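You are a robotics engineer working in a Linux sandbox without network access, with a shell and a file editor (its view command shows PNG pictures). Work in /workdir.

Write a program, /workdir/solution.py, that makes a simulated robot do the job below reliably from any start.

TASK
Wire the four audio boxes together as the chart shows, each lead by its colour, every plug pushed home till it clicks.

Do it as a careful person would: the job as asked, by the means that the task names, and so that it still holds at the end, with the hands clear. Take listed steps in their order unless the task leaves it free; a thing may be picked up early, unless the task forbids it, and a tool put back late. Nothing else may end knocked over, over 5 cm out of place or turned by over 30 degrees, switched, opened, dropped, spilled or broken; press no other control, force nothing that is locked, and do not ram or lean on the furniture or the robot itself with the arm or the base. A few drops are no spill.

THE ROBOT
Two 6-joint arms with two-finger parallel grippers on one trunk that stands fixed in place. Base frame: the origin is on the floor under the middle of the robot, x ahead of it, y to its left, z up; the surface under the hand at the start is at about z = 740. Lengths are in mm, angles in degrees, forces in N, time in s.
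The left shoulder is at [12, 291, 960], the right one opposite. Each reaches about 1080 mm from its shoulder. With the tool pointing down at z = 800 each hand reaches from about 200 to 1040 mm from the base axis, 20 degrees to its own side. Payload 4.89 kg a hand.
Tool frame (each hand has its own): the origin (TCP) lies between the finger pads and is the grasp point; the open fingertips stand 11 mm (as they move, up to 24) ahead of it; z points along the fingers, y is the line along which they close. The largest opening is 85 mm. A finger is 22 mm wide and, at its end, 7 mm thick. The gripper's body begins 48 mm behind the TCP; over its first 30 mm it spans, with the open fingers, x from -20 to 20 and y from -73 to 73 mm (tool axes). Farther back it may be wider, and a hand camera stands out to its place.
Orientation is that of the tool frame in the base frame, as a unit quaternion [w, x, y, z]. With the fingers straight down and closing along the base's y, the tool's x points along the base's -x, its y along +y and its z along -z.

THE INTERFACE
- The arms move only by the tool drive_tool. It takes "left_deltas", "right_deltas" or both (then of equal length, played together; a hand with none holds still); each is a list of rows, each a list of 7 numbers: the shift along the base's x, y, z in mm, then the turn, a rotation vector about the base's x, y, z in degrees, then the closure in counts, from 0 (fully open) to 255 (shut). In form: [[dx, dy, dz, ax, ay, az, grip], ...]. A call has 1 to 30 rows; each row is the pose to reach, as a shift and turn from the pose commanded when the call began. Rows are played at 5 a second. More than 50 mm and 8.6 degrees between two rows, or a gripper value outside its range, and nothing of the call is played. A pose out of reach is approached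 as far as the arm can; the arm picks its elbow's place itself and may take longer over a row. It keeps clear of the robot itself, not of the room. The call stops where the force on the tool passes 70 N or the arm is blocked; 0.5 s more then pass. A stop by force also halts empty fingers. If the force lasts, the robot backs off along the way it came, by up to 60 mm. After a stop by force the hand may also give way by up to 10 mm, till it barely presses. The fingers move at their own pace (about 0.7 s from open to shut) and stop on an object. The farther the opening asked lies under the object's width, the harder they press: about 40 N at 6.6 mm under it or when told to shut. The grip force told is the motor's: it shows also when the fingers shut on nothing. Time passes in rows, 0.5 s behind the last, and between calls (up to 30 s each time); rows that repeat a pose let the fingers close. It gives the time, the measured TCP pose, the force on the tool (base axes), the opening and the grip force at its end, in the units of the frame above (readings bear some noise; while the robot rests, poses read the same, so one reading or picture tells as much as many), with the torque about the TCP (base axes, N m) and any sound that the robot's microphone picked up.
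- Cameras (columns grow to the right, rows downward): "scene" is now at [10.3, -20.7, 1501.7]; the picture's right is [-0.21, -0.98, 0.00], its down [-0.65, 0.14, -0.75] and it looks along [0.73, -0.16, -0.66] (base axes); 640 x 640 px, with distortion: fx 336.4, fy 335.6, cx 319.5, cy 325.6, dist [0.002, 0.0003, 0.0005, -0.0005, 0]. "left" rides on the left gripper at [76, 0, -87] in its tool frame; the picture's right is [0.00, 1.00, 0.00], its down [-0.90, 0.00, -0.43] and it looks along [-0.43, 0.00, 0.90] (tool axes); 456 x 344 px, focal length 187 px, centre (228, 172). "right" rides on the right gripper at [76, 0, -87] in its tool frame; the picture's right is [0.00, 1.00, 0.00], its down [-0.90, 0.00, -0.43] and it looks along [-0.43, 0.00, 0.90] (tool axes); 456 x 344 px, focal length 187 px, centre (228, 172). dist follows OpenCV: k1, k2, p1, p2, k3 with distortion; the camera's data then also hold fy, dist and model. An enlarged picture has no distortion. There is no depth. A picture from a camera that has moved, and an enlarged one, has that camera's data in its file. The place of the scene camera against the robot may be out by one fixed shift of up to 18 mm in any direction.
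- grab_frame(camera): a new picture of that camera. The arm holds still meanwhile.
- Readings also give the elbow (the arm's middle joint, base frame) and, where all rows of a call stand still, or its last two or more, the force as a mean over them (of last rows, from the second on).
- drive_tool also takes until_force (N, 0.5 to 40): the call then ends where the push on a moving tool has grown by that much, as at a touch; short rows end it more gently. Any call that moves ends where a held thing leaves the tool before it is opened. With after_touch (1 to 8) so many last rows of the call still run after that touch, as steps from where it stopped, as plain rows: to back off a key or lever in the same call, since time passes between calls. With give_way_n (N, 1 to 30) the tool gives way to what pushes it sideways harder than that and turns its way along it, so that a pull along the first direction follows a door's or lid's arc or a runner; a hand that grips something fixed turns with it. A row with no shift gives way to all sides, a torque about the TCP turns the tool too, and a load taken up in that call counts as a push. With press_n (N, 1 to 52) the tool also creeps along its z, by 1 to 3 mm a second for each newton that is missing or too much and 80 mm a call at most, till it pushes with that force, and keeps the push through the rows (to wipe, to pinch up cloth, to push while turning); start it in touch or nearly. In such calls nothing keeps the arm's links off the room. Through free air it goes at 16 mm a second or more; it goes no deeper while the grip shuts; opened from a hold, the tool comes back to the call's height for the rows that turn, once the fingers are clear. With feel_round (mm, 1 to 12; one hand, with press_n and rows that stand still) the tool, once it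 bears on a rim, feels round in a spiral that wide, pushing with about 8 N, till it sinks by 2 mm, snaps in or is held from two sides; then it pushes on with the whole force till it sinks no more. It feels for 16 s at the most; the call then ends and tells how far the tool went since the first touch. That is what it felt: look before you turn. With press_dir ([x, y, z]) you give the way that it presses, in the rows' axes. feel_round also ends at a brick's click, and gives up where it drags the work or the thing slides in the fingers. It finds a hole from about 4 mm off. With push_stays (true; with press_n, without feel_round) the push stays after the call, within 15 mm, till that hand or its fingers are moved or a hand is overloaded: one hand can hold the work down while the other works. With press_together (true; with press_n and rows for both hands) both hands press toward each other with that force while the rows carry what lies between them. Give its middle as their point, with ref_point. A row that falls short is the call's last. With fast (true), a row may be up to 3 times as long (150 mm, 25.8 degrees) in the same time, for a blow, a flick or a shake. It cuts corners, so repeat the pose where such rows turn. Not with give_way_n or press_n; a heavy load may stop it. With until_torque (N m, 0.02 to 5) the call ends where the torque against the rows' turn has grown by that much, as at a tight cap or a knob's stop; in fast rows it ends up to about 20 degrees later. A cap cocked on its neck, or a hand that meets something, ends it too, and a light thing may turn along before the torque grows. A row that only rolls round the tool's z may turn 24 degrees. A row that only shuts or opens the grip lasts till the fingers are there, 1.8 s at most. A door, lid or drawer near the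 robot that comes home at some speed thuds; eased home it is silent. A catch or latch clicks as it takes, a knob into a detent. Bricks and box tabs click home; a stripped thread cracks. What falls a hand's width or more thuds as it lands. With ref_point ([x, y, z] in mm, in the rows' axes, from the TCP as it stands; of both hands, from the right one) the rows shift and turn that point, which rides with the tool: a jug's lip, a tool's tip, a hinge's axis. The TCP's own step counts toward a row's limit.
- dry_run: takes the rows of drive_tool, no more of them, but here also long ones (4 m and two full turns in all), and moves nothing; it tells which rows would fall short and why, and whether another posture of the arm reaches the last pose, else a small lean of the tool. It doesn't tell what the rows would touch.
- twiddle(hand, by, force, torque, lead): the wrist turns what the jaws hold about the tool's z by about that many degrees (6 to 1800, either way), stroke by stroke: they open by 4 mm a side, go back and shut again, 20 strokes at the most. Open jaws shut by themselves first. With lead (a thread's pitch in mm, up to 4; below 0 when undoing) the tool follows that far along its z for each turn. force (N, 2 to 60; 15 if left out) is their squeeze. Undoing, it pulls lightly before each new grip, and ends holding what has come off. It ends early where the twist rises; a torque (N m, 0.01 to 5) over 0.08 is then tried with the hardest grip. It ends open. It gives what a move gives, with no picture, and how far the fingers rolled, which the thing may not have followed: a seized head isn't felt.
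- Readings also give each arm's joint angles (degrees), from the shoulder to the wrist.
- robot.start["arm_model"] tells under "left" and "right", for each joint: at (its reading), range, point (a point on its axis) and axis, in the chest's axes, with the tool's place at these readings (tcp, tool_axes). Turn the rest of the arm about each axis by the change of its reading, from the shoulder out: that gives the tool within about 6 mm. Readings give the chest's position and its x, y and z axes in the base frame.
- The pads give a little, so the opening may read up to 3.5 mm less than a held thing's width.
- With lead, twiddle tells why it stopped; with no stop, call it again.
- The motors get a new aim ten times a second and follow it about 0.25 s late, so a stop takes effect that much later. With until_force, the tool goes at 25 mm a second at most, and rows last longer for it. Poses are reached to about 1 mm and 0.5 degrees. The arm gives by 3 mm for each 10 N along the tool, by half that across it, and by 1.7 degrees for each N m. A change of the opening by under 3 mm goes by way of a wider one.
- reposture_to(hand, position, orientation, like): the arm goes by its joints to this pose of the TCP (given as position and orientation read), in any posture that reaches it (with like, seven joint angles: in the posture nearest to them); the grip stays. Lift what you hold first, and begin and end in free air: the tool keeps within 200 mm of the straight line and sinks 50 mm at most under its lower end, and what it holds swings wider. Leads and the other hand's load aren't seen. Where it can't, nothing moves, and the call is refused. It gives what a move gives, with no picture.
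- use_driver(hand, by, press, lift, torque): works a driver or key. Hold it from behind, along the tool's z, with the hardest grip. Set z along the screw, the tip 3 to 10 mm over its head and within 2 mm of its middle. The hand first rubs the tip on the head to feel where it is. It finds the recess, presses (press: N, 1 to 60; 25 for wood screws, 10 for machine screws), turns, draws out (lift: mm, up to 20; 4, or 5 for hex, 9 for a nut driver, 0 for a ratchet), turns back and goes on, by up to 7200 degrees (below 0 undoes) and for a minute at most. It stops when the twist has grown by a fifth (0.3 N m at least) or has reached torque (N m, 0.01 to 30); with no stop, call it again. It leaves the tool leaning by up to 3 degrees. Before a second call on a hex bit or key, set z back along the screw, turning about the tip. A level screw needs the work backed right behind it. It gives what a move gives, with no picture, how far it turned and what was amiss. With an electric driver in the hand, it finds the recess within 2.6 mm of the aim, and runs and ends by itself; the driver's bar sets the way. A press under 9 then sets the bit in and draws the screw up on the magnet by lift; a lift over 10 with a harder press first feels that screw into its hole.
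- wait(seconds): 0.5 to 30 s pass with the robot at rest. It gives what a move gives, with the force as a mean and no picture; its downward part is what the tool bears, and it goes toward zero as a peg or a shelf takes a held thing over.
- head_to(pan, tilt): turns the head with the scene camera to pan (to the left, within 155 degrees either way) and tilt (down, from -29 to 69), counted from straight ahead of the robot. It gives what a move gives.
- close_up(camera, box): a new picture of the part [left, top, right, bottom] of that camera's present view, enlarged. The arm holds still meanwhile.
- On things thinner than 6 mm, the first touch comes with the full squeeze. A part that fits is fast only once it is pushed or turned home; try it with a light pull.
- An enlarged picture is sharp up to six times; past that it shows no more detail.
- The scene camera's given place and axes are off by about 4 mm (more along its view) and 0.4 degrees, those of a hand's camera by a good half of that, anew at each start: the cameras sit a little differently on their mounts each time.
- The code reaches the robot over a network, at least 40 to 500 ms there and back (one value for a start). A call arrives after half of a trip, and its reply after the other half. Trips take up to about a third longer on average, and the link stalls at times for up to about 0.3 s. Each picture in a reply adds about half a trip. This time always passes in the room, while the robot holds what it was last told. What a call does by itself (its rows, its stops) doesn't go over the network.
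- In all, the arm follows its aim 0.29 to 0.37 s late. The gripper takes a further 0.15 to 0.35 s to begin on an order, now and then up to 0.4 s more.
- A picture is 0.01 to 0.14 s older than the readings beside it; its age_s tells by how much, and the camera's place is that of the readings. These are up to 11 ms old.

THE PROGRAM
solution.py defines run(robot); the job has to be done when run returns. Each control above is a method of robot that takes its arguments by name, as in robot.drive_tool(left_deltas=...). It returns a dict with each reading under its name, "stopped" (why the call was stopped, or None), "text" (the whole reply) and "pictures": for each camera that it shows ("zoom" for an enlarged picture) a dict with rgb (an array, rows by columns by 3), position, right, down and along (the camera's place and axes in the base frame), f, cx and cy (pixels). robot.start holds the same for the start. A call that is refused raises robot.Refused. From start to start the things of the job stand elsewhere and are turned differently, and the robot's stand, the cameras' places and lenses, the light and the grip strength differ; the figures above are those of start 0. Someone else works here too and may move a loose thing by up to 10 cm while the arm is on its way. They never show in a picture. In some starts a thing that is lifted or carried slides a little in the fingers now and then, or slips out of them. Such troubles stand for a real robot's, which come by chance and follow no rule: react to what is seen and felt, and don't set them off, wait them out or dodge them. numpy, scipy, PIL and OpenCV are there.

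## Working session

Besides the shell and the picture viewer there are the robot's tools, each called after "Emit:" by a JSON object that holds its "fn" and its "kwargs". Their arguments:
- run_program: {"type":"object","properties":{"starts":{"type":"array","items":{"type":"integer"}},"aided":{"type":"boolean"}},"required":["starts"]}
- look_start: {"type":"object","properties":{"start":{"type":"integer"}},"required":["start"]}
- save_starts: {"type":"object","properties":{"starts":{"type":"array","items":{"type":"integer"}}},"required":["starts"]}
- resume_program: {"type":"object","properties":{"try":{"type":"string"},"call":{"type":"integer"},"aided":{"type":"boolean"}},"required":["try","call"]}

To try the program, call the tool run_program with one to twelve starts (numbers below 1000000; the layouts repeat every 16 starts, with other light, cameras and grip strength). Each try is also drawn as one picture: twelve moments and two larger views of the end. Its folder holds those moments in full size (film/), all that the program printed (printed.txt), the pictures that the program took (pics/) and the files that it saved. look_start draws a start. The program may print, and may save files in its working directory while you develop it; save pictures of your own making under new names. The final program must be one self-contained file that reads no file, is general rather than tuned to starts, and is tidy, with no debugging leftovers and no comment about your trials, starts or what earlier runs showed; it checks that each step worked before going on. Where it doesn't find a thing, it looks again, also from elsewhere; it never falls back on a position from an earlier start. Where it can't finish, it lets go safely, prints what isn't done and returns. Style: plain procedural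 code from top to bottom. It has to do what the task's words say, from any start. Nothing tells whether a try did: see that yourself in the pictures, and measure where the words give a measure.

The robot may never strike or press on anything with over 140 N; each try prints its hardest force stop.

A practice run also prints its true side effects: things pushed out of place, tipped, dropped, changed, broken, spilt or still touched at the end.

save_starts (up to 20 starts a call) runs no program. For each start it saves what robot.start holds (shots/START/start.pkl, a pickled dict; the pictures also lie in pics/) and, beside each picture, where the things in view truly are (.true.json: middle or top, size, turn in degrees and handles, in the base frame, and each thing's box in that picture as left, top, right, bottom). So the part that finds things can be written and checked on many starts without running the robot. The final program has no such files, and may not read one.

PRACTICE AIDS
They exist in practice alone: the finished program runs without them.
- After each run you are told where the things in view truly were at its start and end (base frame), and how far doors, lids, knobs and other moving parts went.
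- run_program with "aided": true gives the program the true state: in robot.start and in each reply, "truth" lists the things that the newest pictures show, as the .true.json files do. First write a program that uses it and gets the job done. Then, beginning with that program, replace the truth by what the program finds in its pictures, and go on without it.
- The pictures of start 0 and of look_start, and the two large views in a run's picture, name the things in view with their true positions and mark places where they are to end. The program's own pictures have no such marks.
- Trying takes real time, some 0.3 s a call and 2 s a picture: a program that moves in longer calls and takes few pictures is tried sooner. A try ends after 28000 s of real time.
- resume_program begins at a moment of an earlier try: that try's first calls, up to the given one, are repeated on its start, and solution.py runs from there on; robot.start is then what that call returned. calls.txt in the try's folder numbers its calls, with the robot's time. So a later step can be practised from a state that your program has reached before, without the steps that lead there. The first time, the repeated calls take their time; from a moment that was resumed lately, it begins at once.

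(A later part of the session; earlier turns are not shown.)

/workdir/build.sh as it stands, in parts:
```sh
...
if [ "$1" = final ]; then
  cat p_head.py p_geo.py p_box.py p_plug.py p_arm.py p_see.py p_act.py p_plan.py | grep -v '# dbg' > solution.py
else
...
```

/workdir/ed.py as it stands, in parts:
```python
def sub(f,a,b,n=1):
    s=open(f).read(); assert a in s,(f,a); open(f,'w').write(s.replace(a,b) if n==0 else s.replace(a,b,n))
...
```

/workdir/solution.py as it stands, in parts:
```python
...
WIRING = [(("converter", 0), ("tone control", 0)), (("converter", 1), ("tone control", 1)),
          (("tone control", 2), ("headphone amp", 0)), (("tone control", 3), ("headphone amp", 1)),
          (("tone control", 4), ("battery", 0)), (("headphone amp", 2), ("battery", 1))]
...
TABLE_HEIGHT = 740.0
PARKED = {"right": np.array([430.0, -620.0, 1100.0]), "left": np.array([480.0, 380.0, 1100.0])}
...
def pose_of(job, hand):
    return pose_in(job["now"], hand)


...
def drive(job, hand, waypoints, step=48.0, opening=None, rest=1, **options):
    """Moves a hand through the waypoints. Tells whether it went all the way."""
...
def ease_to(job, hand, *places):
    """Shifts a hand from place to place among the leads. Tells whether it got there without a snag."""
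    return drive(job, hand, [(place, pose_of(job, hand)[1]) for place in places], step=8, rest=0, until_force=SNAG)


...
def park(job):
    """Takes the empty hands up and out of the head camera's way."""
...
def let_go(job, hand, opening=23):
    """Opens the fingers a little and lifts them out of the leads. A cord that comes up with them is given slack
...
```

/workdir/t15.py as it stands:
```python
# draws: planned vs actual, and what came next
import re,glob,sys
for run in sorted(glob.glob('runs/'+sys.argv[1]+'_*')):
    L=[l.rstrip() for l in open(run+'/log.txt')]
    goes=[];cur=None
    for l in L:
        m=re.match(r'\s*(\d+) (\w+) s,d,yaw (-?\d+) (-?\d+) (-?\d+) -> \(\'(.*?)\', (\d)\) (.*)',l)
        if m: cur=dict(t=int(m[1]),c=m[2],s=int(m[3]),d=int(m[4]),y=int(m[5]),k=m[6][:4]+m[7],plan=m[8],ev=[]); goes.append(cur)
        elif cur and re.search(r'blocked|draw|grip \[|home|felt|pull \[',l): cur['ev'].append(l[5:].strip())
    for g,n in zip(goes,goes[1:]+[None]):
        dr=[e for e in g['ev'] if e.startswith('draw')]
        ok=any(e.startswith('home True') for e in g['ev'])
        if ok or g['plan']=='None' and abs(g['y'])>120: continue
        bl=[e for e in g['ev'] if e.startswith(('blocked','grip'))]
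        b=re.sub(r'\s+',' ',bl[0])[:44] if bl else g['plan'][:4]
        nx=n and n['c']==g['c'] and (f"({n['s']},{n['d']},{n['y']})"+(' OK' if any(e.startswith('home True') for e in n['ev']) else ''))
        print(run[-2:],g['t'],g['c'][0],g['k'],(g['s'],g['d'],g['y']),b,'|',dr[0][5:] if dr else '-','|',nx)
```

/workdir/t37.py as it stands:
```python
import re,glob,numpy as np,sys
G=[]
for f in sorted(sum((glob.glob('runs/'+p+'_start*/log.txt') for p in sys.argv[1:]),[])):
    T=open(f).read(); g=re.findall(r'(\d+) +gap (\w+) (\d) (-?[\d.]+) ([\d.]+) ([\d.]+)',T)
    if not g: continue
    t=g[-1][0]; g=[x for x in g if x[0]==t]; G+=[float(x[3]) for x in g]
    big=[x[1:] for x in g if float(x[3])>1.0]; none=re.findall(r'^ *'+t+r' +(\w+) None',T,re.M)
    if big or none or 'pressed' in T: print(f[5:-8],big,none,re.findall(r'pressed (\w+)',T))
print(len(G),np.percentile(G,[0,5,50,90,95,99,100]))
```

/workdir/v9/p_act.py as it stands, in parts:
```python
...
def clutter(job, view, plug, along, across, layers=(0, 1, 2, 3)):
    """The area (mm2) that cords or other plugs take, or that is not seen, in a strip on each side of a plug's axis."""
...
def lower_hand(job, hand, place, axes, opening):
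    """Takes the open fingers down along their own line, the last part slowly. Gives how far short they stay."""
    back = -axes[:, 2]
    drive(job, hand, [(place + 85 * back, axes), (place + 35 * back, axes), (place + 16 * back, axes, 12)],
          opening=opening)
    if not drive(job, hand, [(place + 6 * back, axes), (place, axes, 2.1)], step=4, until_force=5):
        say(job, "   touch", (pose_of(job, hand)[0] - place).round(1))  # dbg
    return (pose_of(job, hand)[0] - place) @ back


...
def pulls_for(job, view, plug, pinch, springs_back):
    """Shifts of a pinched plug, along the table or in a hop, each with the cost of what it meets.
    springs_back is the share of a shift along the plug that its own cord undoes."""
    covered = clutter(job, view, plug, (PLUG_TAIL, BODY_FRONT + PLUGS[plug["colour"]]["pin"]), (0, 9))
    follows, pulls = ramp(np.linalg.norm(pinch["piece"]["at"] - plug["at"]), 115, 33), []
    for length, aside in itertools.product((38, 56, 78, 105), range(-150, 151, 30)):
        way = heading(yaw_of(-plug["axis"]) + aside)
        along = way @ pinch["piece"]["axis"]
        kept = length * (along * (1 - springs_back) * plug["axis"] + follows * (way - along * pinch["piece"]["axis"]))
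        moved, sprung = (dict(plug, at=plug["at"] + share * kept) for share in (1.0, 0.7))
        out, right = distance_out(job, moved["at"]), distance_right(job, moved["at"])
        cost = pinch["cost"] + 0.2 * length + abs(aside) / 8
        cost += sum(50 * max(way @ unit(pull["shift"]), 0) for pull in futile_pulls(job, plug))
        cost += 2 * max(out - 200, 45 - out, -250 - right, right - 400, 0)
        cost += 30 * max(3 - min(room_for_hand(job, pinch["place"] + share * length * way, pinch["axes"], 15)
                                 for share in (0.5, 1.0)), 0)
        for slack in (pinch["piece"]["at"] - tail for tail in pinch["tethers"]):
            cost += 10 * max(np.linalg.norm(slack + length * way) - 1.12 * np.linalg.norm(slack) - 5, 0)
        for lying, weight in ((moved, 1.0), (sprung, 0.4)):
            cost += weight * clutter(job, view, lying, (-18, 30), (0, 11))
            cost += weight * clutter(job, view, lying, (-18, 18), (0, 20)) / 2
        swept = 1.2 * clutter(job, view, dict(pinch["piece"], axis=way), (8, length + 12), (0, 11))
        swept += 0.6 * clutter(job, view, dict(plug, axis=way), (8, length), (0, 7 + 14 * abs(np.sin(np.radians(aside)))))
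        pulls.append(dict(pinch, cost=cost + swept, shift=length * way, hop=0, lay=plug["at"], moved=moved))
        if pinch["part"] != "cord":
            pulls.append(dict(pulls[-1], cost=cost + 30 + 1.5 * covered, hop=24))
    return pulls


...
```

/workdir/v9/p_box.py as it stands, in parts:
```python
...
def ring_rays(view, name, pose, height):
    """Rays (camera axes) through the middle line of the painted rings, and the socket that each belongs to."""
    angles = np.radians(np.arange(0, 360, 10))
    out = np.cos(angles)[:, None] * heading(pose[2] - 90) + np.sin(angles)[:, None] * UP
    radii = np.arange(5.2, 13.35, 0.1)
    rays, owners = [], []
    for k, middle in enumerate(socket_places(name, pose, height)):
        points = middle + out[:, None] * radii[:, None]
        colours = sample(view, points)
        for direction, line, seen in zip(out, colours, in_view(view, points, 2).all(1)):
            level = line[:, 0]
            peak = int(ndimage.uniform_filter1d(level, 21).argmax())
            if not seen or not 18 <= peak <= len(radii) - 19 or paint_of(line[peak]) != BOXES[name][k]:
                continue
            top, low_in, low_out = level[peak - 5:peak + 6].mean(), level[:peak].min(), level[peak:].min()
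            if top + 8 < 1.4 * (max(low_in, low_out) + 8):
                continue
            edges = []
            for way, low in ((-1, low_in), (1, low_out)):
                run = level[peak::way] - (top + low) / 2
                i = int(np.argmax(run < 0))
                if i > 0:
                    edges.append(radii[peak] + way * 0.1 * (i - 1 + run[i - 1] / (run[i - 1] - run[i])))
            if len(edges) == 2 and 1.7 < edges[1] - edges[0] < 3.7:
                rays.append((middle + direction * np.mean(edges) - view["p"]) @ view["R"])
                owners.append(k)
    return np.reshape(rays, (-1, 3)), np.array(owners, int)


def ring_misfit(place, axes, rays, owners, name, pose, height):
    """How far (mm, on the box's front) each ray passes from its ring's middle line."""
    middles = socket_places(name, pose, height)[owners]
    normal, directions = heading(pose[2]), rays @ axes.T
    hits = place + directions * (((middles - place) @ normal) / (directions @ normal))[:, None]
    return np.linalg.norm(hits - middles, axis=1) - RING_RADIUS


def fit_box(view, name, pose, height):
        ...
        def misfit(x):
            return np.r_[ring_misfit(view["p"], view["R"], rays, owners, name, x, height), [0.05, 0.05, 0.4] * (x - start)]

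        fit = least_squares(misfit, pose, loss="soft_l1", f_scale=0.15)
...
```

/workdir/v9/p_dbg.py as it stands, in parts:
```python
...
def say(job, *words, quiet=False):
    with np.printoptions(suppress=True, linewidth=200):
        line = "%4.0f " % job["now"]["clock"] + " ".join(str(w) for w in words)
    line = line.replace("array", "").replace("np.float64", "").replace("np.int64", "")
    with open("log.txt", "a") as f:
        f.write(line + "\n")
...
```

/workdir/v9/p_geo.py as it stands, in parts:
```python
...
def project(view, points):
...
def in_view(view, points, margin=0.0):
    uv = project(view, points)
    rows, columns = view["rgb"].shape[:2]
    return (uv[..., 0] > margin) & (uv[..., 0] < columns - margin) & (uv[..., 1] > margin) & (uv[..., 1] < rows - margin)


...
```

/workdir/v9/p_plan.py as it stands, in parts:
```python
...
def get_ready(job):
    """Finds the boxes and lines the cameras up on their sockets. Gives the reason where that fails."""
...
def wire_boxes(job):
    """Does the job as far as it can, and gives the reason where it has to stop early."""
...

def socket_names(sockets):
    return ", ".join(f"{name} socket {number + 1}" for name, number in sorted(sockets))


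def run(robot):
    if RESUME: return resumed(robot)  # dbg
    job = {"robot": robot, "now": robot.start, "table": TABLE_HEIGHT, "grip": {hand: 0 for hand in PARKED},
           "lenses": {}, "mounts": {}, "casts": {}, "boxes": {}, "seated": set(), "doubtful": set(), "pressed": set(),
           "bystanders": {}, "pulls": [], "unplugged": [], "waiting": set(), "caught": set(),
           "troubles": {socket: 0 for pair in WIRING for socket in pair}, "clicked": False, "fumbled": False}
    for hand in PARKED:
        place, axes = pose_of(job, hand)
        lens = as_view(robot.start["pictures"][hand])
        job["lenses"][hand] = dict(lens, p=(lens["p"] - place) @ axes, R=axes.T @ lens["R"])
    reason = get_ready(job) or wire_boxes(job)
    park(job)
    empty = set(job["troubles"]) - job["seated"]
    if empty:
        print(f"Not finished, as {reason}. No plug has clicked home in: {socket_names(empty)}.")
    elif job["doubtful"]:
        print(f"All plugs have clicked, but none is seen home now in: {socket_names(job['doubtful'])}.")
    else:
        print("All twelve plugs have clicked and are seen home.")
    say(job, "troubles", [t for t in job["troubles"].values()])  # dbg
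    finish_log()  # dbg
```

```bash
cd /workdir && python - <<'EOF'
from ed import sub
sub("p_act.py", '''    if not drive(job, hand, [(place + 6 * back, axes), (place, axes, 2.1)], step=4, until_force=5):
        say(job, "   touch", (pose_of(job, hand)[0] - place).round(1))  # dbg
''', '''    drive(job, hand, [(place + 6 * back, axes), (place, axes, 2.1)], step=4, until_force=5)
    job["now"]["stopped"] and say(job, "   touch", (pose_of(job, hand)[0] - place).round(1))  # dbg
''')
sub("p_geo.py", '''    uv = project(view, points)
    rows, columns = view["rgb"].shape[:2]
    return (uv[..., 0] > margin) & (uv[..., 0] < columns - margin) & (uv[..., 1] > margin) & (uv[..., 1] < rows - margin)
''', '''    uv, size = project(view, points), np.array(view["rgb"].shape[1::-1])
    return ((uv > margin) & (uv < size - margin)).all(-1)
''')
sub("p_box.py", '''            return np.r_[ring_misfit(view["p"], view["R"], rays, owners, name, x, height), [0.05, 0.05, 0.4] * (x - start)]
''', '''            errors = ring_misfit(view["p"], view["R"], rays, owners, name, x, height)
            return np.r_[errors, [0.05, 0.05, 0.4] * (x - start)]
''')
sub("p_act.py", '''        swept += 0.6 * clutter(job, view, dict(plug, axis=way), (8, length), (0, 7 + 14 * abs(np.sin(np.radians(aside)))))
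''', '''        breadth = 7 + 14 * abs(np.sin(np.radians(aside)))
        swept += 0.6 * clutter(job, view, dict(plug, axis=way), (8, length), (0, breadth))
''')
sub("p_plan.py", '''    job = {"robot": robot, "now": robot.start, "table": TABLE_HEIGHT, "grip": {hand: 0 for hand in PARKED},
           "lenses": {}, "mounts": {}, "casts": {}, "boxes": {}, "seated": set(), "doubtful": set(), "pressed": set(),
           "bystanders": {}, "pulls": [], "unplugged": [], "waiting": set(), "caught": set(),
           "troubles": {socket: 0 for pair in WIRING for socket in pair}, "clicked": False, "fumbled": False}
''', '''    job = {
        "robot": robot,
        "now": robot.start,                      # the latest readings
        "grip": {hand: 0 for hand in PARKED},    # the closure that each hand is told to keep
        "caught": set(),                         # hands that can't be got out of a lead
        "lenses": {},                            # by camera: its data,
        "mounts": {},                            # its error on its mount
        "casts": {},                             # and its colour cast
        "table": TABLE_HEIGHT,
        "boxes": {},                             # by name: the middle of its front and the heading into it
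        "seated": set(),                         # sockets in which a plug has clicked
        "doubtful": set(),                       # those of them whose plug isn't seen home
        "pressed": set(),                        # those of them whose plug was pushed home once more
        "waiting": set(),                        # sockets whose plug is laid aside to make room
        "unplugged": [],                         # a socket for each time that its plug was to come out again
        "troubles": {socket: 0 for pair in WIRING for socket in pair},    # goes that left a socket empty
        "bystanders": {},                        # by lead: where the other loose plugs lay when it was begun
        "pulls": [],                             # the pulls made to get plugs clear
        "clicked": False,                        # whether the present push has clicked
        "fumbled": False,                        # whether the last grip failed, so that a pull comes next
    }
''')
EOF
./build.sh final; awk 'length>120{print FILENAME":"FNR": "length}' solution.py; wc -l solution.py; grep -n "STRESS\|RESUME\|say(\|note(" solution.py
cat > lint.py <<'EOF'
import ast,sys,builtins
src=open('solution.py').read(); tree=ast.parse(src)
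top={}
for n in tree.body:
    if isinstance(n,ast.FunctionDef): top[n.name]=n
    elif isinstance(n,ast.Assign):
        for t in n.targets:
            for m in ast.walk(t):
                if isinstance(m,ast.Name): top[m.id]=n
    elif isinstance(n,(ast.Import,ast.ImportFrom)):
        for a in n.names: top[(a.asname or a.name)]=n
loads=[m.id for m in ast.walk(tree) if isinstance(m,ast.Name) and isinstance(m.ctx,ast.Load)]
print("unused top:",[k for k in top if k not in loads])
for f in tree.body:
    if isinstance(f,ast.FunctionDef):
        st={m.id for m in ast.walk(f) if isinstance(m,ast.Name) and isinstance(m.ctx,ast.Store)}
        ar={a.arg for m in ast.walk(f) if isinstance(m,ast.arguments) for a in m.args+m.kwonlyargs+([m.vararg] if m.vararg else [])+([m.kwarg] if m.kwarg else [])}
        inner={m.name for m in ast.walk(f) if isinstance(m,ast.FunctionDef)}
        ld={m.id for m in ast.walk(f) if isinstance(m,ast.Name) and isinstance(m.ctx,ast.Load)}
        un=(st|ar)-ld-{'_'}
        if un: print(f.name,"unused",un)
        ud=ld-st-ar-inner-set(top)-set(dir(builtins))
        if ud: print(f.name,"UNDEFINED",ud)
        sh=(st|ar)&set(top)
        if sh: print(f.name,"shadows",sh)
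EOF
python lint.py
```

```text
1785 solution.py
unused top: []
ring_rays shadows {'run'}
```

```bash
cd /workdir && python - <<'EOF'
from ed import sub
sub("p_box.py", '''                run = level[peak::way] - (top + low) / 2
                i = int(np.argmax(run < 0))
                if i > 0:
                    edges.append(radii[peak] + way * 0.1 * (i - 1 + run[i - 1] / (run[i - 1] - run[i])))
''', '''                fall = level[peak::way] - (top + low) / 2
                i = int(np.argmax(fall < 0))
                if i > 0:
                    edges.append(radii[peak] + way * 0.1 * (i - 1 + fall[i - 1] / (fall[i - 1] - fall[i])))
''')
sub("p_plan.py", '''def socket_names(sockets):
''', '''def empty_hands(job):
    """Lowers whatever a hand still holds until it touches, and lets go."""
    for hand in PARKED:
        if job["grip"][hand] == 255:
            ease_to(job, hand, np.r_[pose_of(job, hand)[0][:2], job["table"] + 30])
            let_go(job, hand)


def socket_names(sockets):
''')
sub("p_plan.py", '''    reason = get_ready(job) or wire_boxes(job)
    park(job)
''', '''    try:
        reason = get_ready(job) or wire_boxes(job)
    except robot.Refused as refusal:
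        reason = f"a call was refused ({refusal})"
        empty_hands(job)
    park(job)
''')
EOF
./build.sh final; python lint.py; cp solution.py final_candidate.py; ./build.sh
python - <<'EOF'
# the debug build without its debug statements has to equal the final build
import ast
dbg=open('/workdir/solution.py').read(); lines=dbg.split('\n')
pd=open('/workdir/p_dbg.py').read(); names={n.name for n in ast.parse(pd).body if isinstance(n,ast.FunctionDef)}|{'RESUME','STRESS','SHOTS'}
class S(ast.NodeTransformer):
    def visit(self,n):
        if isinstance(n,ast.stmt) and '# dbg' in lines[n.lineno-1]: return None
        if isinstance(n,ast.FunctionDef) and n.name in names: return None
        if isinstance(n,ast.Assign) and getattr(n.targets[0],'id',None) in names: return None
        return self.generic_visit(n)
a=ast.dump(S().visit(ast.parse(dbg))); b=ast.dump(ast.parse(open('/workdir/final_candidate.py').read()))
print("same logic:",a==b)
EOF
```

```text
unused top: ['run']
run UNDEFINED {'refusal'}
same logic: True
```

Emit:
{"fn": "run_program", "kwargs": {"starts": [134,135,136,137,138,139,140,141,142,143,144,145]}}

```text
start 134: the program ran to its end; ended at 772 s after 409 calls; force stops 0; side effects: none; picture: runs/035_start134/film.png
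truly, at the start (base frame, mm): white signal lead middle [616.0, 22.0, 743.0]; white jack plug middle [717.0, -15.0, 746.0], turned -122.0 degrees; white jack plug middle [693.0, -52.0, 746.0], turned -122.0 degrees; red signal lead middle [682.0, 137.0, 743.0]; red jack plug middle [773.0, 80.0, 746.0], turned -134.0 degrees; red jack plug middle [743.0, 49.0, 746.0], turned -134.0 degrees; white signal lead middle [534.0, -100.0, 743.0]; white jack plug middle [605.0, -181.0, 746.0], turned -151.0 degrees; white jack plug middle [567.0, -202.0, 746.0], turned -151.0 degrees; red signal lead middle [575.0, -30.0, 743.0]; red jack plug middle [669.0, -83.0, 746.0], turned -132.0 degrees; red jack plug middle [640.0, -116.0, 746.0], turned -131.0 degrees; yellow power lead middle [268.0, -203.0, 742.0]; yellow power plug middle [384.0, -215.0, 746.0], turned -107.0 degrees; yellow power plug middle [371.0, -257.0, 746.0], turned -107.0 degrees; yellow power lead middle [425.0, -138.0, 742.0]
truly, at the end (base frame, mm): white signal lead middle [740.0, 11.0, 755.0]; white jack plug middle [863.0, -3.0, 766.0], turned -135.0 degrees; white jack plug middle [777.0, -88.0, 766.0], turned -135.0 degrees; red signal lead middle [725.0, 3.0, 755.0]; red jack plug middle [837.0, -28.0, 766.0], turned -135.0 degrees; red jack plug middle [752.0, -114.0, 766.0], turned -135.0 degrees; white signal lead middle [599.0, -132.0, 754.0]; white jack plug middle [726.0, -139.0, 766.0], turned -135.0 degrees; white jack plug middle [617.0, -248.0, 766.0], turned -135.0 degrees; red signal lead middle [583.0, -145.0, 754.0]; red jack plug middle [701.0, -165.0, 766.0], turned -135.0 degrees; red jack plug middle [591.0, -274.0, 766.0], turned -135.0 degrees; yellow power lead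 middle [440.0, -245.0, 753.0]; yellow power plug middle [559.0, -292.0, 766.0], turned -135.0 degrees; yellow power plug middle [464.0, -369.0, 766.0], turned -141.0 degrees; yellow power lead middle [515.0, -193.0, 753.0]
All twelve plugs have clicked and are seen home.

start 135: the program ran to its end; ended at 1037 s after 489 calls; force stops 0; side effects: none; picture: runs/035_start135/film.png
truly, at the start (base frame, mm): white signal lead middle [665.0, -101.0, 743.0]; white jack plug middle [767.0, -132.0, 746.0], turned -119.0 degrees; white jack plug middle [746.0, -170.0, 746.0], turned -119.0 degrees; red signal lead middle [831.0, 16.0, 743.0]; red jack plug middle [906.0, -62.0, 746.0], turned -148.0 degrees; red jack plug middle [868.0, -85.0, 746.0], turned -148.0 degrees; white signal lead middle [529.0, -206.0, 743.0]; white jack plug middle [629.0, -244.0, 746.0], turned -123.0 degrees; white jack plug middle [605.0, -281.0, 746.0], turned -123.0 degrees; red signal lead middle [651.0, -170.0, 743.0]; red jack plug middle [741.0, -229.0, 746.0], turned -135.0 degrees; red jack plug middle [710.0, -260.0, 746.0], turned -135.0 degrees; yellow power lead middle [362.0, -349.0, 742.0]; yellow power plug middle [471.0, -391.0, 746.0], turned -122.0 degrees; yellow power plug middle [447.0, -428.0, 746.0], turned -122.0 degrees; yellow power lead middle [494.0, -350.0, 742.0]
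truly, at the end (base frame, mm): white signal lead middle [822.0, -111.0, 755.0]; white jack plug middle [937.0, -134.0, 766.0], turned -134.0 degrees; white jack plug middle [848.0, -230.0, 766.0], turned -135.0 degrees; red signal lead middle [795.0, -137.0, 753.0]; red jack plug middle [913.0, -160.0, 766.0], turned -133.0 degrees; red jack plug middle [822.0, -255.0, 766.0], turned -135.0 degrees; white signal lead middle [673.0, -261.0, 752.0]; white jack plug middle [797.0, -280.0, 766.0], turned -135.0 degrees; white jack plug middle [685.0, -380.0, 766.0], turned -136.0 degrees; red signal lead middle [650.0, -282.0, 756.0]; red jack plug middle [771.0, -306.0, 766.0], turned -135.0 degrees; red jack plug middle [659.0, -405.0, 766.0], turned -136.0 degrees; yellow power lead middle [505.0, -394.0, 753.0]; yellow power plug middle [626.0, -423.0, 766.0], turned -136.0 degrees; yellow power plug middle [544.0, -519.0, 766.0], turned -135.0 degrees; yellow power lead middle [586.0, -340.0, 753.0]
All twelve plugs have clicked and are seen home.

start 136: the program ran to its end; ended at 865 s after 439 calls; force stops 0; side effects: none; picture: runs/035_start136/film.png
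truly, at the start (base frame, mm): white signal lead middle [745.0, 28.0, 743.0]; white jack plug middle [834.0, -31.0, 746.0], turned -135.0 degrees; white jack plug middle [803.0, -62.0, 746.0], turned -135.0 degrees; red signal lead middle [800.0, 124.0, 743.0]; red jack plug middle [882.0, 53.0, 746.0], turned -143.0 degrees; red jack plug middle [847.0, 27.0, 746.0], turned -143.0 degrees; white signal lead middle [584.0, -118.0, 744.0]; white jack plug middle [676.0, -175.0, 746.0], turned -134.0 degrees; white jack plug middle [644.0, -206.0, 746.0], turned -137.0 degrees; red signal lead middle [654.0, -37.0, 743.0]; red jack plug middle [749.0, -88.0, 746.0], turned -130.0 degrees; red jack plug middle [721.0, -121.0, 746.0], turned -130.0 degrees; yellow power lead middle [499.0, -284.0, 742.0]; yellow power plug middle [567.0, -378.0, 746.0], turned -155.0 degrees; yellow power plug middle [528.0, -397.0, 746.0], turned -155.0 degrees; yellow power lead middle [589.0, -159.0, 744.0]
truly, at the end (base frame, mm): white signal lead middle [839.0, -6.0, 754.0]; white jack plug middle [964.0, -28.0, 766.0], turned -133.0 degrees; white jack plug middle [868.0, -109.0, 766.0], turned -132.0 degrees; red signal lead middle [828.0, -18.0, 755.0]; red jack plug middle [939.0, -54.0, 766.0], turned -134.0 degrees; red jack plug middle [844.0, -136.0, 766.0], turned -133.0 degrees; white signal lead middle [714.0, -191.0, 766.0]; white jack plug middle [819.0, -163.0, 766.0], turned -132.0 degrees; white jack plug middle [722.0, -277.0, 766.0], turned -139.0 degrees; red signal lead middle [674.0, -176.0, 755.0]; red jack plug middle [795.0, -189.0, 766.0], turned -132.0 degrees; red jack plug middle [695.0, -301.0, 766.0], turned -139.0 degrees; yellow power lead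 middle [541.0, -288.0, 753.0]; yellow power plug middle [661.0, -317.0, 766.0], turned -139.0 degrees; yellow power plug middle [579.0, -413.0, 766.0], turned -135.0 degrees; yellow power lead middle [664.0, -240.0, 764.0]
All twelve plugs have clicked and are seen home.

start 137: the program ran to its end; ended at 1459 s after 612 calls; force stops 0; side effects: none; picture: runs/035_start137/film.png
truly, at the start (base frame, mm): white signal lead middle [741.0, 74.0, 743.0]; white jack plug middle [816.0, -3.0, 746.0], turned -147.0 degrees; white jack plug middle [779.0, -26.0, 746.0], turned -147.0 degrees; red signal lead middle [815.0, 167.0, 743.0]; red jack plug middle [882.0, 83.0, 746.0], turned -153.0 degrees; red jack plug middle [843.0, 63.0, 746.0], turned -153.0 degrees; white signal lead middle [575.0, -22.0, 743.0]; white jack plug middle [642.0, -107.0, 746.0], turned -154.0 degrees; white jack plug middle [602.0, -126.0, 746.0], turned -154.0 degrees; red signal lead middle [639.0, 21.0, 743.0]; red jack plug middle [733.0, -32.0, 746.0], turned -131.0 degrees; red jack plug middle [703.0, -65.0, 746.0], turned -131.0 degrees; yellow power lead middle [375.0, -269.0, 742.0]; yellow power plug middle [492.0, -275.0, 746.0], turned -104.0 degrees; yellow power plug middle [481.0, -317.0, 746.0], turned -104.0 degrees; yellow power lead middle [523.0, -179.0, 742.0]
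truly, at the end (base frame, mm): white signal lead middle [815.0, 20.0, 753.0]; white jack plug middle [935.0, 4.0, 766.0], turned -137.0 degrees; white jack plug middle [848.0, -89.0, 766.0], turned -135.0 degrees; red signal lead middle [802.0, 10.0, 754.0]; red jack plug middle [909.0, -20.0, 766.0], turned -137.0 degrees; red jack plug middle [822.0, -114.0, 766.0], turned -136.0 degrees; white signal lead middle [681.0, -151.0, 750.0]; white jack plug middle [797.0, -139.0, 766.0], turned -135.0 degrees; white jack plug middle [688.0, -248.0, 766.0], turned -135.0 degrees; red signal lead middle [683.0, -163.0, 757.0]; red jack plug middle [771.0, -165.0, 766.0], turned 45.0 degrees; red jack plug middle [663.0, -274.0, 766.0], turned -136.0 degrees; yellow power lead middle [509.0, -255.0, 753.0]; yellow power plug middle [630.0, -292.0, 766.0], turned -135.0 degrees; yellow power plug middle [544.0, -378.0, 766.0], turned -135.0 degrees; yellow power lead middle [584.0, -205.0, 751.0]
All twelve plugs have clicked and are seen home.

start 138: the program ran to its end; ended at 1087 s after 535 calls; force stops 0; side effects: none; picture: runs/035_start138/film.png
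truly, at the start (base frame, mm): white signal lead middle [765.0, -16.0, 743.0]; white jack plug middle [860.0, -66.0, 746.0], turned -130.0 degrees; white jack plug middle [831.0, -100.0, 746.0], turned -130.0 degrees; red signal lead middle [826.0, 19.0, 743.0]; red jack plug middle [931.0, -3.0, 746.0], turned -114.0 degrees; red jack plug middle [913.0, -44.0, 746.0], turned -114.0 degrees; white signal lead middle [637.0, -135.0, 743.0]; white jack plug middle [729.0, -190.0, 746.0], turned -133.0 degrees; white jack plug middle [699.0, -223.0, 746.0], turned -133.0 degrees; red signal lead middle [719.0, -127.0, 743.0]; red jack plug middle [822.0, -159.0, 746.0], turned -119.0 degrees; red jack plug middle [800.0, -198.0, 746.0], turned -119.0 degrees; yellow power lead middle [504.0, -245.0, 755.0]; yellow power plug middle [571.0, -339.0, 746.0], turned -156.0 degrees; yellow power plug middle [533.0, -353.0, 746.0], turned -157.0 degrees; yellow power lead middle [566.0, -204.0, 742.0]
truly, at the end (base frame, mm): white signal lead middle [885.0, -58.0, 757.0]; white jack plug middle [1008.0, -65.0, 766.0], turned -140.0 degrees; white jack plug middle [919.0, -159.0, 766.0], turned -135.0 degrees; red signal lead middle [870.0, -62.0, 755.0]; red jack plug middle [981.0, -88.0, 766.0], turned -141.0 degrees; red jack plug middle [893.0, -184.0, 766.0], turned -135.0 degrees; white signal lead middle [739.0, -189.0, 754.0]; white jack plug middle [868.0, -210.0, 766.0], turned -135.0 degrees; white jack plug middle [746.0, -306.0, 766.0], turned -134.0 degrees; red signal lead middle [729.0, -204.0, 758.0]; red jack plug middle [842.0, -235.0, 766.0], turned -135.0 degrees; red jack plug middle [721.0, -332.0, 766.0], turned -134.0 degrees; yellow power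 lead middle [566.0, -317.0, 757.0]; yellow power plug middle [688.0, -351.0, 766.0], turned -133.0 degrees; yellow power plug middle [603.0, -438.0, 766.0], turned -128.0 degrees; yellow power lead middle [654.0, -262.0, 759.0]
All twelve plugs have clicked and are seen home.

start 139: the program ran to its end; ended at 3060 s after 1343 calls; force stops 0; side effects: none; picture: runs/035_start139/film.png
truly, at the start (base frame, mm): white signal lead middle [713.0, 38.0, 744.0]; white jack plug middle [806.0, -15.0, 746.0], turned -130.0 degrees; white jack plug middle [776.0, -49.0, 746.0], turned -132.0 degrees; red signal lead middle [767.0, 108.0, 743.0]; red jack plug middle [866.0, 66.0, 746.0], turned -125.0 degrees; red jack plug middle [840.0, 30.0, 746.0], turned -125.0 degrees; white signal lead middle [553.0, -39.0, 743.0]; white jack plug middle [642.0, -99.0, 746.0], turned -136.0 degrees; white jack plug middle [610.0, -130.0, 746.0], turned -136.0 degrees; red signal lead middle [677.0, 13.0, 744.0]; red jack plug middle [741.0, -72.0, 747.0], turned -154.0 degrees; red jack plug middle [700.0, -94.0, 746.0], turned -158.0 degrees; yellow power lead middle [420.0, -152.0, 744.0]; yellow power plug middle [488.0, -242.0, 746.0], turned -154.0 degrees; yellow power plug middle [453.0, -267.0, 746.0], turned -151.0 degrees; yellow power lead middle [437.0, -123.0, 744.0]
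truly, at the end (base frame, mm): white signal lead middle [803.0, -36.0, 768.0]; white jack plug middle [848.0, -88.0, 766.0], turned -135.0 degrees; white jack plug middle [908.0, 9.0, 766.0], turned -125.0 degrees; red signal lead middle [783.0, -83.0, 758.0]; red jack plug middle [887.0, -20.0, 766.0], turned -124.0 degrees; red jack plug middle [771.0, -165.0, 766.0], turned -135.0 degrees; white signal lead middle [666.0, -166.0, 762.0]; white jack plug middle [797.0, -139.0, 766.0], turned -135.0 degrees; white jack plug middle [688.0, -248.0, 766.0], turned -135.0 degrees; red signal lead middle [702.0, -140.0, 769.0]; red jack plug middle [822.0, -113.0, 766.0], turned -135.0 degrees; red jack plug middle [662.0, -273.0, 766.0], turned -136.0 degrees; yellow power lead middle [509.0, -256.0, 752.0]; yellow power plug middle [630.0, -292.0, 766.0], turned -135.0 degrees; yellow power plug middle [543.0, -379.0, 766.0], turned -135.0 degrees; yellow power lead middle [607.0, -200.0, 760.0]
All twelve plugs have clicked and are seen home.

start 140: the program ran to its end; ended at 908 s after 442 calls; force stops 0; side effects: none; picture: runs/035_start140/film.png
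truly, at the start (base frame, mm): white signal lead middle [761.0, -10.0, 743.0]; white jack plug middle [858.0, -56.0, 746.0], turned -127.0 degrees; white jack plug middle [832.0, -91.0, 746.0], turned -127.0 degrees; red signal lead middle [856.0, 86.0, 743.0]; red jack plug middle [940.0, 19.0, 746.0], turned -141.0 degrees; red jack plug middle [906.0, -9.0, 746.0], turned -140.0 degrees; white signal lead middle [650.0, -123.0, 743.0]; white jack plug middle [729.0, -196.0, 746.0], turned -145.0 degrees; white jack plug middle [693.0, -221.0, 746.0], turned -145.0 degrees; red signal lead middle [707.0, -83.0, 743.0]; red jack plug middle [794.0, -146.0, 746.0], turned -138.0 degrees; red jack plug middle [761.0, -176.0, 746.0], turned -138.0 degrees; yellow power lead middle [446.0, -306.0, 743.0]; yellow power plug middle [562.0, -315.0, 746.0], turned -104.0 degrees; yellow power plug middle [551.0, -357.0, 746.0], turned -105.0 degrees; yellow power lead middle [546.0, -294.0, 742.0]
truly, at the end (base frame, mm): white signal lead middle [887.0, -44.0, 753.0]; white jack plug middle [1004.0, -74.0, 766.0], turned -135.0 degrees; white jack plug middle [917.0, -149.0, 766.0], turned -138.0 degrees; red signal lead middle [875.0, -55.0, 756.0]; red jack plug middle [979.0, -99.0, 766.0], turned -135.0 degrees; red jack plug middle [890.0, -173.0, 766.0], turned -139.0 degrees; white signal lead middle [742.0, -192.0, 754.0]; white jack plug middle [864.0, -198.0, 766.0], turned -138.0 degrees; white jack plug middle [759.0, -319.0, 766.0], turned -135.0 degrees; red signal lead middle [735.0, -206.0, 755.0]; red jack plug middle [837.0, -222.0, 766.0], turned -138.0 degrees; red jack plug middle [733.0, -344.0, 766.0], turned -135.0 degrees; yellow power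 lead middle [578.0, -325.0, 753.0]; yellow power plug middle [701.0, -363.0, 766.0], turned -135.0 degrees; yellow power plug middle [610.0, -447.0, 766.0], turned -136.0 degrees; yellow power lead middle [652.0, -264.0, 753.0]
All twelve plugs have clicked and are seen home.

start 141: the program ran to its end; ended at 957 s after 486 calls; force stops 0; side effects: none; picture: runs/035_start141/film.png
truly, at the start (base frame, mm): white signal lead middle [705.0, 20.0, 743.0]; white jack plug middle [789.0, -46.0, 746.0], turned -140.0 degrees; white jack plug middle [755.0, -74.0, 746.0], turned -140.0 degrees; red signal lead middle [716.0, 127.0, 743.0]; red jack plug middle [805.0, 66.0, 746.0], turned -136.0 degrees; red jack plug middle [774.0, 36.0, 746.0], turned -136.0 degrees; white signal lead middle [496.0, -164.0, 743.0]; white jack plug middle [603.0, -179.0, 746.0], turned -110.0 degrees; white jack plug middle [588.0, -221.0, 746.0], turned -110.0 degrees; red signal lead middle [591.0, -47.0, 743.0]; red jack plug middle [679.0, -109.0, 746.0], turned -137.0 degrees; red jack plug middle [647.0, -139.0, 746.0], turned -137.0 degrees; yellow power lead middle [453.0, -263.0, 743.0]; yellow power plug middle [491.0, -372.0, 746.0], turned -170.0 degrees; yellow power plug middle [448.0, -380.0, 746.0], turned -171.0 degrees; yellow power lead middle [399.0, -223.0, 745.0]
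truly, at the end (base frame, mm): white signal lead middle [785.0, 4.0, 753.0]; white jack plug middle [898.0, -38.0, 766.0], turned -135.0 degrees; white jack plug middle [803.0, -108.0, 766.0], turned -135.0 degrees; red signal lead middle [759.0, -21.0, 754.0]; red jack plug middle [873.0, -63.0, 766.0], turned -135.0 degrees; red jack plug middle [777.0, -133.0, 766.0], turned -135.0 degrees; white signal lead middle [628.0, -153.0, 754.0]; white jack plug middle [752.0, -159.0, 766.0], turned -135.0 degrees; white jack plug middle [650.0, -272.0, 766.0], turned -136.0 degrees; red signal lead middle [612.0, -167.0, 752.0]; red jack plug middle [726.0, -184.0, 766.0], turned -135.0 degrees; red jack plug middle [624.0, -297.0, 766.0], turned -136.0 degrees; yellow power lead middle [470.0, -288.0, 751.0]; yellow power plug middle [591.0, -315.0, 766.0], turned -136.0 degrees; yellow power plug middle [508.0, -413.0, 766.0], turned -135.0 degrees; yellow power lead middle [544.0, -230.0, 754.0]
All twelve plugs have clicked and are seen home.

start 142: the program ran to its end; ended at 862 s after 436 calls; force stops 0; side effects: none; picture: runs/035_start142/film.png
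truly, at the start (base frame, mm): white signal lead middle [654.0, 5.0, 743.0]; white jack plug middle [733.0, -68.0, 746.0], turned -145.0 degrees; white jack plug middle [697.0, -94.0, 746.0], turned -145.0 degrees; red signal lead middle [756.0, 83.0, 743.0]; red jack plug middle [846.0, 24.0, 746.0], turned -135.0 degrees; red jack plug middle [815.0, -7.0, 746.0], turned -135.0 degrees; white signal lead middle [523.0, -154.0, 743.0]; white jack plug middle [600.0, -229.0, 746.0], turned -146.0 degrees; white jack plug middle [563.0, -253.0, 746.0], turned -146.0 degrees; red signal lead middle [537.0, -76.0, 743.0]; red jack plug middle [626.0, -136.0, 746.0], turned -136.0 degrees; red jack plug middle [595.0, -167.0, 746.0], turned -136.0 degrees; yellow power lead middle [348.0, -334.0, 742.0]; yellow power plug middle [462.0, -357.0, 746.0], turned -112.0 degrees; yellow power plug middle [445.0, -397.0, 746.0], turned -112.0 degrees; yellow power lead middle [406.0, -224.0, 742.0]
truly, at the end (base frame, mm): white signal lead middle [748.0, -31.0, 753.0]; white jack plug middle [863.0, -73.0, 766.0], turned -135.0 degrees; white jack plug middle [764.0, -142.0, 766.0], turned -138.0 degrees; red signal lead middle [722.0, -55.0, 756.0]; red jack plug middle [837.0, -99.0, 766.0], turned -135.0 degrees; red jack plug middle [738.0, -167.0, 766.0], turned -138.0 degrees; white signal lead middle [591.0, -193.0, 753.0]; white jack plug middle [711.0, -191.0, 766.0], turned -138.0 degrees; white jack plug middle [616.0, -319.0, 766.0], turned -135.0 degrees; red signal lead middle [576.0, -207.0, 754.0]; red jack plug middle [684.0, -215.0, 766.0], turned -138.0 degrees; red jack plug middle [591.0, -344.0, 766.0], turned -135.0 degrees; yellow power lead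 middle [439.0, -320.0, 751.0]; yellow power plug middle [558.0, -363.0, 765.0], turned -133.0 degrees; yellow power plug middle [470.0, -440.0, 766.0], turned -137.0 degrees; yellow power lead middle [504.0, -257.0, 754.0]
All twelve plugs have clicked and are seen home.

start 143: the program ran to its end; ended at 867 s after 433 calls; force stops 0; side effects: none; picture: runs/035_start143/film.png
truly, at the start (base frame, mm): white signal lead middle [735.0, -113.0, 743.0]; white jack plug middle [840.0, -135.0, 746.0], turned -113.0 degrees; white jack plug middle [821.0, -175.0, 746.0], turned -117.0 degrees; red signal lead middle [840.0, -32.0, 743.0]; red jack plug middle [943.0, -64.0, 746.0], turned -119.0 degrees; red jack plug middle [921.0, -103.0, 746.0], turned -119.0 degrees; white signal lead middle [601.0, -224.0, 745.0]; white jack plug middle [697.0, -253.0, 748.0], turned 80.0 degrees; white jack plug middle [679.0, -295.0, 746.0], turned 43.0 degrees; red signal lead middle [651.0, -199.0, 747.0]; red jack plug middle [755.0, -211.0, 747.0], turned 88.0 degrees; red jack plug middle [741.0, -247.0, 747.0], turned 57.0 degrees; yellow power lead middle [446.0, -374.0, 742.0]; yellow power plug middle [559.0, -402.0, 746.0], turned -115.0 degrees; yellow power plug middle [540.0, -442.0, 746.0], turned -115.0 degrees; yellow power lead middle [516.0, -295.0, 742.0]
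truly, at the end (base frame, mm): white signal lead middle [888.0, -117.0, 756.0]; white jack plug middle [1004.0, -144.0, 766.0], turned -134.0 degrees; white jack plug middle [917.0, -231.0, 766.0], turned -135.0 degrees; red signal lead middle [865.0, -141.0, 752.0]; red jack plug middle [979.0, -170.0, 766.0], turned -135.0 degrees; red jack plug middle [891.0, -257.0, 766.0], turned -135.0 degrees; white signal lead middle [752.0, -277.0, 759.0]; white jack plug middle [866.0, -282.0, 766.0], turned 45.0 degrees; white jack plug middle [759.0, -389.0, 766.0], turned 45.0 degrees; red signal lead middle [726.0, -301.0, 763.0]; red jack plug middle [840.0, -308.0, 766.0], turned 45.0 degrees; red jack plug middle [733.0, -415.0, 766.0], turned 45.0 degrees; yellow power lead middle [580.0, -397.0, 754.0]; yellow power plug middle [701.0, -433.0, 766.0], turned -135.0 degrees; yellow power plug middle [614.0, -519.0, 766.0], turned -135.0 degrees; yellow power lead middle [657.0, -340.0, 757.0]
All twelve plugs have clicked and are seen home.

start 144: the program ran to its end; ended at 786 s after 404 calls; force stops 0; side effects: none; picture: runs/035_start144/film.png
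truly, at the start (base frame, mm): white signal lead middle [778.0, -10.0, 743.0]; white jack plug middle [856.0, -83.0, 746.0], turned -145.0 degrees; white jack plug middle [820.0, -109.0, 746.0], turned -145.0 degrees; red signal lead middle [775.0, 75.0, 743.0]; red jack plug middle [869.0, 23.0, 746.0], turned -131.0 degrees; red jack plug middle [841.0, -11.0, 746.0], turned -131.0 degrees; white signal lead middle [595.0, -138.0, 744.0]; white jack plug middle [697.0, -184.0, 746.0], turned -124.0 degrees; white jack plug middle [664.0, -214.0, 746.0], turned -123.0 degrees; red signal lead middle [694.0, -88.0, 743.0]; red jack plug middle [780.0, -153.0, 746.0], turned -139.0 degrees; red jack plug middle [746.0, -182.0, 746.0], turned -139.0 degrees; yellow power lead middle [481.0, -248.0, 742.0]; yellow power plug middle [544.0, -346.0, 746.0], turned -158.0 degrees; yellow power plug middle [503.0, -362.0, 746.0], turned -158.0 degrees; yellow power lead middle [506.0, -111.0, 742.0]
truly, at the end (base frame, mm): white signal lead middle [843.0, -22.0, 755.0]; white jack plug middle [966.0, -29.0, 766.0], turned -132.0 degrees; white jack plug middle [883.0, -124.0, 766.0], turned -135.0 degrees; red signal lead middle [829.0, -30.0, 755.0]; red jack plug middle [941.0, -56.0, 766.0], turned -132.0 degrees; red jack plug middle [858.0, -149.0, 766.0], turned -135.0 degrees; white signal lead middle [709.0, -161.0, 754.0]; white jack plug middle [832.0, -175.0, 766.0], turned -135.0 degrees; white jack plug middle [723.0, -284.0, 766.0], turned -135.0 degrees; red signal lead middle [701.0, -175.0, 753.0]; red jack plug middle [807.0, -200.0, 766.0], turned -135.0 degrees; red jack plug middle [698.0, -309.0, 766.0], turned -135.0 degrees; yellow power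 lead middle [545.0, -278.0, 752.0]; yellow power plug middle [665.0, -327.0, 766.0], turned -135.0 degrees; yellow power plug middle [566.0, -400.0, 766.0], turned -140.0 degrees; yellow power lead middle [622.0, -224.0, 753.0]
All twelve plugs have clicked and are seen home.

start 145: the program ran to its end; ended at 920 s after 435 calls; force stops 0; side effects: none; picture: runs/035_start145/film.png
truly, at the start (base frame, mm): white signal lead middle [690.0, -83.0, 744.0]; white jack plug middle [797.0, -72.0, 746.0], turned -95.0 degrees; white jack plug middle [792.0, -116.0, 746.0], turned -98.0 degrees; red signal lead middle [821.0, 75.0, 743.0]; red jack plug middle [911.0, 14.0, 746.0], turned -136.0 degrees; red jack plug middle [879.0, -16.0, 746.0], turned -136.0 degrees; white signal lead middle [569.0, -120.0, 744.0]; white jack plug middle [646.0, -191.0, 746.0], turned -144.0 degrees; white jack plug middle [618.0, -216.0, 746.0], turned -144.0 degrees; red signal lead middle [653.0, -58.0, 745.0]; red jack plug middle [729.0, -137.0, 747.0], turned -144.0 degrees; red jack plug middle [690.0, -157.0, 747.0], turned -149.0 degrees; yellow power lead middle [441.0, -316.0, 742.0]; yellow power plug middle [546.0, -366.0, 746.0], turned -126.0 degrees; yellow power plug middle [520.0, -402.0, 746.0], turned -126.0 degrees; yellow power lead middle [583.0, -191.0, 742.0]
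truly, at the end (base frame, mm): white signal lead middle [816.0, -106.0, 761.0]; white jack plug middle [847.0, -159.0, 766.0], turned -134.0 degrees; white jack plug middle [933.0, -74.0, 766.0], turned -134.0 degrees; red signal lead middle [797.0, -68.0, 751.0]; red jack plug middle [908.0, -99.0, 766.0], turned -135.0 degrees; red jack plug middle [822.0, -185.0, 766.0], turned -135.0 degrees; white signal lead middle [676.0, -193.0, 763.0]; white jack plug middle [797.0, -210.0, 766.0], turned -135.0 degrees; white jack plug middle [688.0, -319.0, 766.0], turned -135.0 degrees; red signal lead middle [708.0, -220.0, 761.0]; red jack plug middle [771.0, -236.0, 766.0], turned -135.0 degrees; red jack plug middle [663.0, -344.0, 766.0], turned -136.0 degrees; yellow power lead middle [508.0, -327.0, 752.0]; yellow power plug middle [630.0, -363.0, 766.0], turned -135.0 degrees; yellow power plug middle [544.0, -449.0, 766.0], turned -135.0 degrees; yellow power lead middle [585.0, -271.0, 753.0]
All twelve plugs have clicked and are seen home.
```

```bash
cd /workdir && ls runs/035_start139 && cat lg.sh && python t15.py 035 | tail -40; python t37.py 035 | tail -15
```

```text
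calls.txt
film
film.png
log.txt
pics
printed.txt
solution.py
states.pkl
#!/bin/bash
# lg.sh run [t0 t1]
f=$(ls -d /workdir/runs/*$1 | tail -1)/log.txt
if [ -n "$2" ]; then awk -v a=$2 -v b=$3 '$1>=a && $1<=b' $f | grep -v "^ *[0-9]*    \(conv\|tone\|head\|batt\) (((" | cut -c1-190
else grep -v "^ *[0-9]*    \(conv\|tone\|head\|batt\)\|push" $f | cut -c1-170; fi
39 719 r tone3 (-56, 87, -97) blocked False 28 14 | pin 24 99 33 teth 0 to -95 124 short -0.2 w 6.6 | (10,112,-69) OK
39 842 r tone3 (-105, 50, 29) grip [8, 0, 18, 0] True w 13.3 | - | (-117,65,50)
39 898 r tone3 (-117, 65, 50) blocked True 98 12 | cord 0 101 106 teth 0 to -131 51 short -0.4 w 3.1 | (-117,67,52)
39 945 r tone3 (-117, 67, 52) blocked False 174 13 | - | (-106,76,40)
39 1017 r tone3 (-106, 76, 40) grip [2, 2, 20, 0] True w 14.1 | - | (-112,79,50)
39 1064 r tone3 (-112, 79, 50) blocked True 8 28 | pin 0 70 33 teth 0 to -82 55 short -0.2 w 6.4 | (-100,68,40) OK
39 1174 w tone0 (29, 58, -139) blocked False 19 0 | - | (40,105,-91) OK
39 1315 r tone3 (-6, 77, 125) grip [13, 2, 18, 0] True w 13.1 | - | (-6,88,129)
39 1371 r tone3 (-6, 88, 129) blocked True 46 2 | - | (-11,99,105)
39 1442 r tone3 (-11, 99, 105) blocked False 96 15 | relief 0 34 27 teth 0 to 30 92 short -0.3 w 7.5 | (3,34,-43)
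39 1492 r tone3 (3, 34, -43) blocked False 367 -14 | - | (8,36,-49) OK
39 1623 r tone1 (6, 82, 87) blocked False 31 2 | relief 0 197 27 teth 0 to 46 81 short 0.4 w 7.3 | (12,76,93)
39 1670 r tone1 (12, 76, 93) grip [15, 0, 18, 2] True w 13.5 | - | (-2,49,63)
39 1752 r tone1 (-2, 49, 63) blocked True 31 1 | cord 0 189 104 teth 0 to 26 69 short -0.3 w 2.8 | (5,57,57)
39 1797 r tone1 (5, 57, 57) blocked False 86 -3 | - | (9,127,51) OK
39 1932 w tone2 (-10, 50, 39) blocked False 479 13 | relief 0 159 26 teth 0 to -2 109 short 1.4 w 5.5 | (-2,68,28)
39 1980 w tone2 (-2, 68, 28) blocked False 347 21 | relief 0 85 26 teth 0 to -5 107 short 1.9 w 2.7 | (-3,83,33) OK
39 2090 r tone3 (8, 26, 67) blocked False 112 1 | - | (12,30,45)
39 2160 r tone3 (12, 30, 45) grip [13, 0, 18, 2] False w 18.5 | - | (9,23,57)
39 2192 r tone3 (9, 23, 57) blocked True 26 1 | cord 0 186 134 teth 0 to 37 38 short 0.0 w 2.5 | (-21,25,-159)
39 2252 r tone3 (-21, 25, -159) ['ri | - | (-22,26,-157)
39 2276 r tone3 (-22, 26, -157) blocked False 404 -17 | - | (-14,104,-9) OK
39 2418 r tone1 (-23, 52, 123) blocked False 146 13 | relief 0 450 27 teth 1 to -44 41 short 10.0 w 28.7 | (-17,42,113) OK
39 2579 w tone2 (25, 54, 0) grip [12, -3, 18, 2] True w 13.6 | - | (26,75,5)
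39 2637 w tone2 (26, 75, 5) blocked True 0 15 | cord 0 212 57 teth 0 to 7 151 short 1.5 w 0.0 | (26,73,7)
39 2682 w tone2 (26, 73, 7) grip [0, 0, 24, 0] True w 13.8 | - | (36,83,13)
39 2739 w tone2 (36, 83, 13) blocked True 0 19 | cord 0 297 55 teth 0 to 26 155 short 4.0 w 0.0 | (34,79,0)
39 2789 w tone2 (34, 79, 0) grip [1, 2, 24, 0] True w 13.2 | - | (29,86,13)
39 2852 w tone2 (29, 86, 13) blocked True 2 19 | cord 0 153 61 teth 0 to 48 86 short -0.2 w 0.0 | (29,86,13)
39 2893 w tone2 (29, 86, 13) grip [2, 2, 24, 0] True w 13.8 | - | (28,88,13)
39 2958 w tone2 (28, 88, 13) blocked True 3 23 | cord 0 296 57 teth 0 to 19 168 short 1.0 w 0.0 | (29,89,15) OK
40 324 w tone2 (93, 106, -9) blocked False 21 47 | cord 0 41 63 teth 0 to 81 58 short 1.3 w 1.8 | (77,59,-13) OK
41 461 r tone1 (-81, 59, -15) blocked False 101 2 | - | (-72,51,-28) OK
41 764 y tone4 (203, 139, 49) grip [17, -5, 16, 2] False w 16.3 | - | (212,125,61)
41 795 y batt0 (212, 125, 61) blocked True 35 48 | cord 0 50 63 teth 0 to 187 100 short -0.2 w 2.9 | (191,96,63) OK
42 598 y batt0 (243, 74, -37) grip [11, 2, 16, 0] True w 8.7 | - | (247,75,-46)
42 631 y batt0 (247, 75, -46) blocked True 24 29 | cord 0 21 39 teth 0 to 193 88 short 0.6 w 2.7 | (193,88,-48) OK
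43 764 w conv0 (-147, 78, 42) blocked False 352 29 | pin 0 189 33 teth 0 to -169 104 short 13.3 w 14.7 | (-157,82,47) OK
45 375 r tone3 (25, 86, 45) grip [16, 2, 18, 2] False w 18.9 | - | (24,86,47)
45 406 r tone3 (24, 86, 47) blocked True 15 30 | pin 0 75 33 teth 0 to -49 67 short 1.2 w 6.2 | (-40,63,65) OK
035_start140 [('head', '1', '1.1', '1.3', '0.5')] [] ['False']
035_start142 [('head', '2', '1.3', '1.6', '1.0')] [] []
143 [-0.2    0.2    0.4    0.7    0.79   1.058  1.3  ]
```

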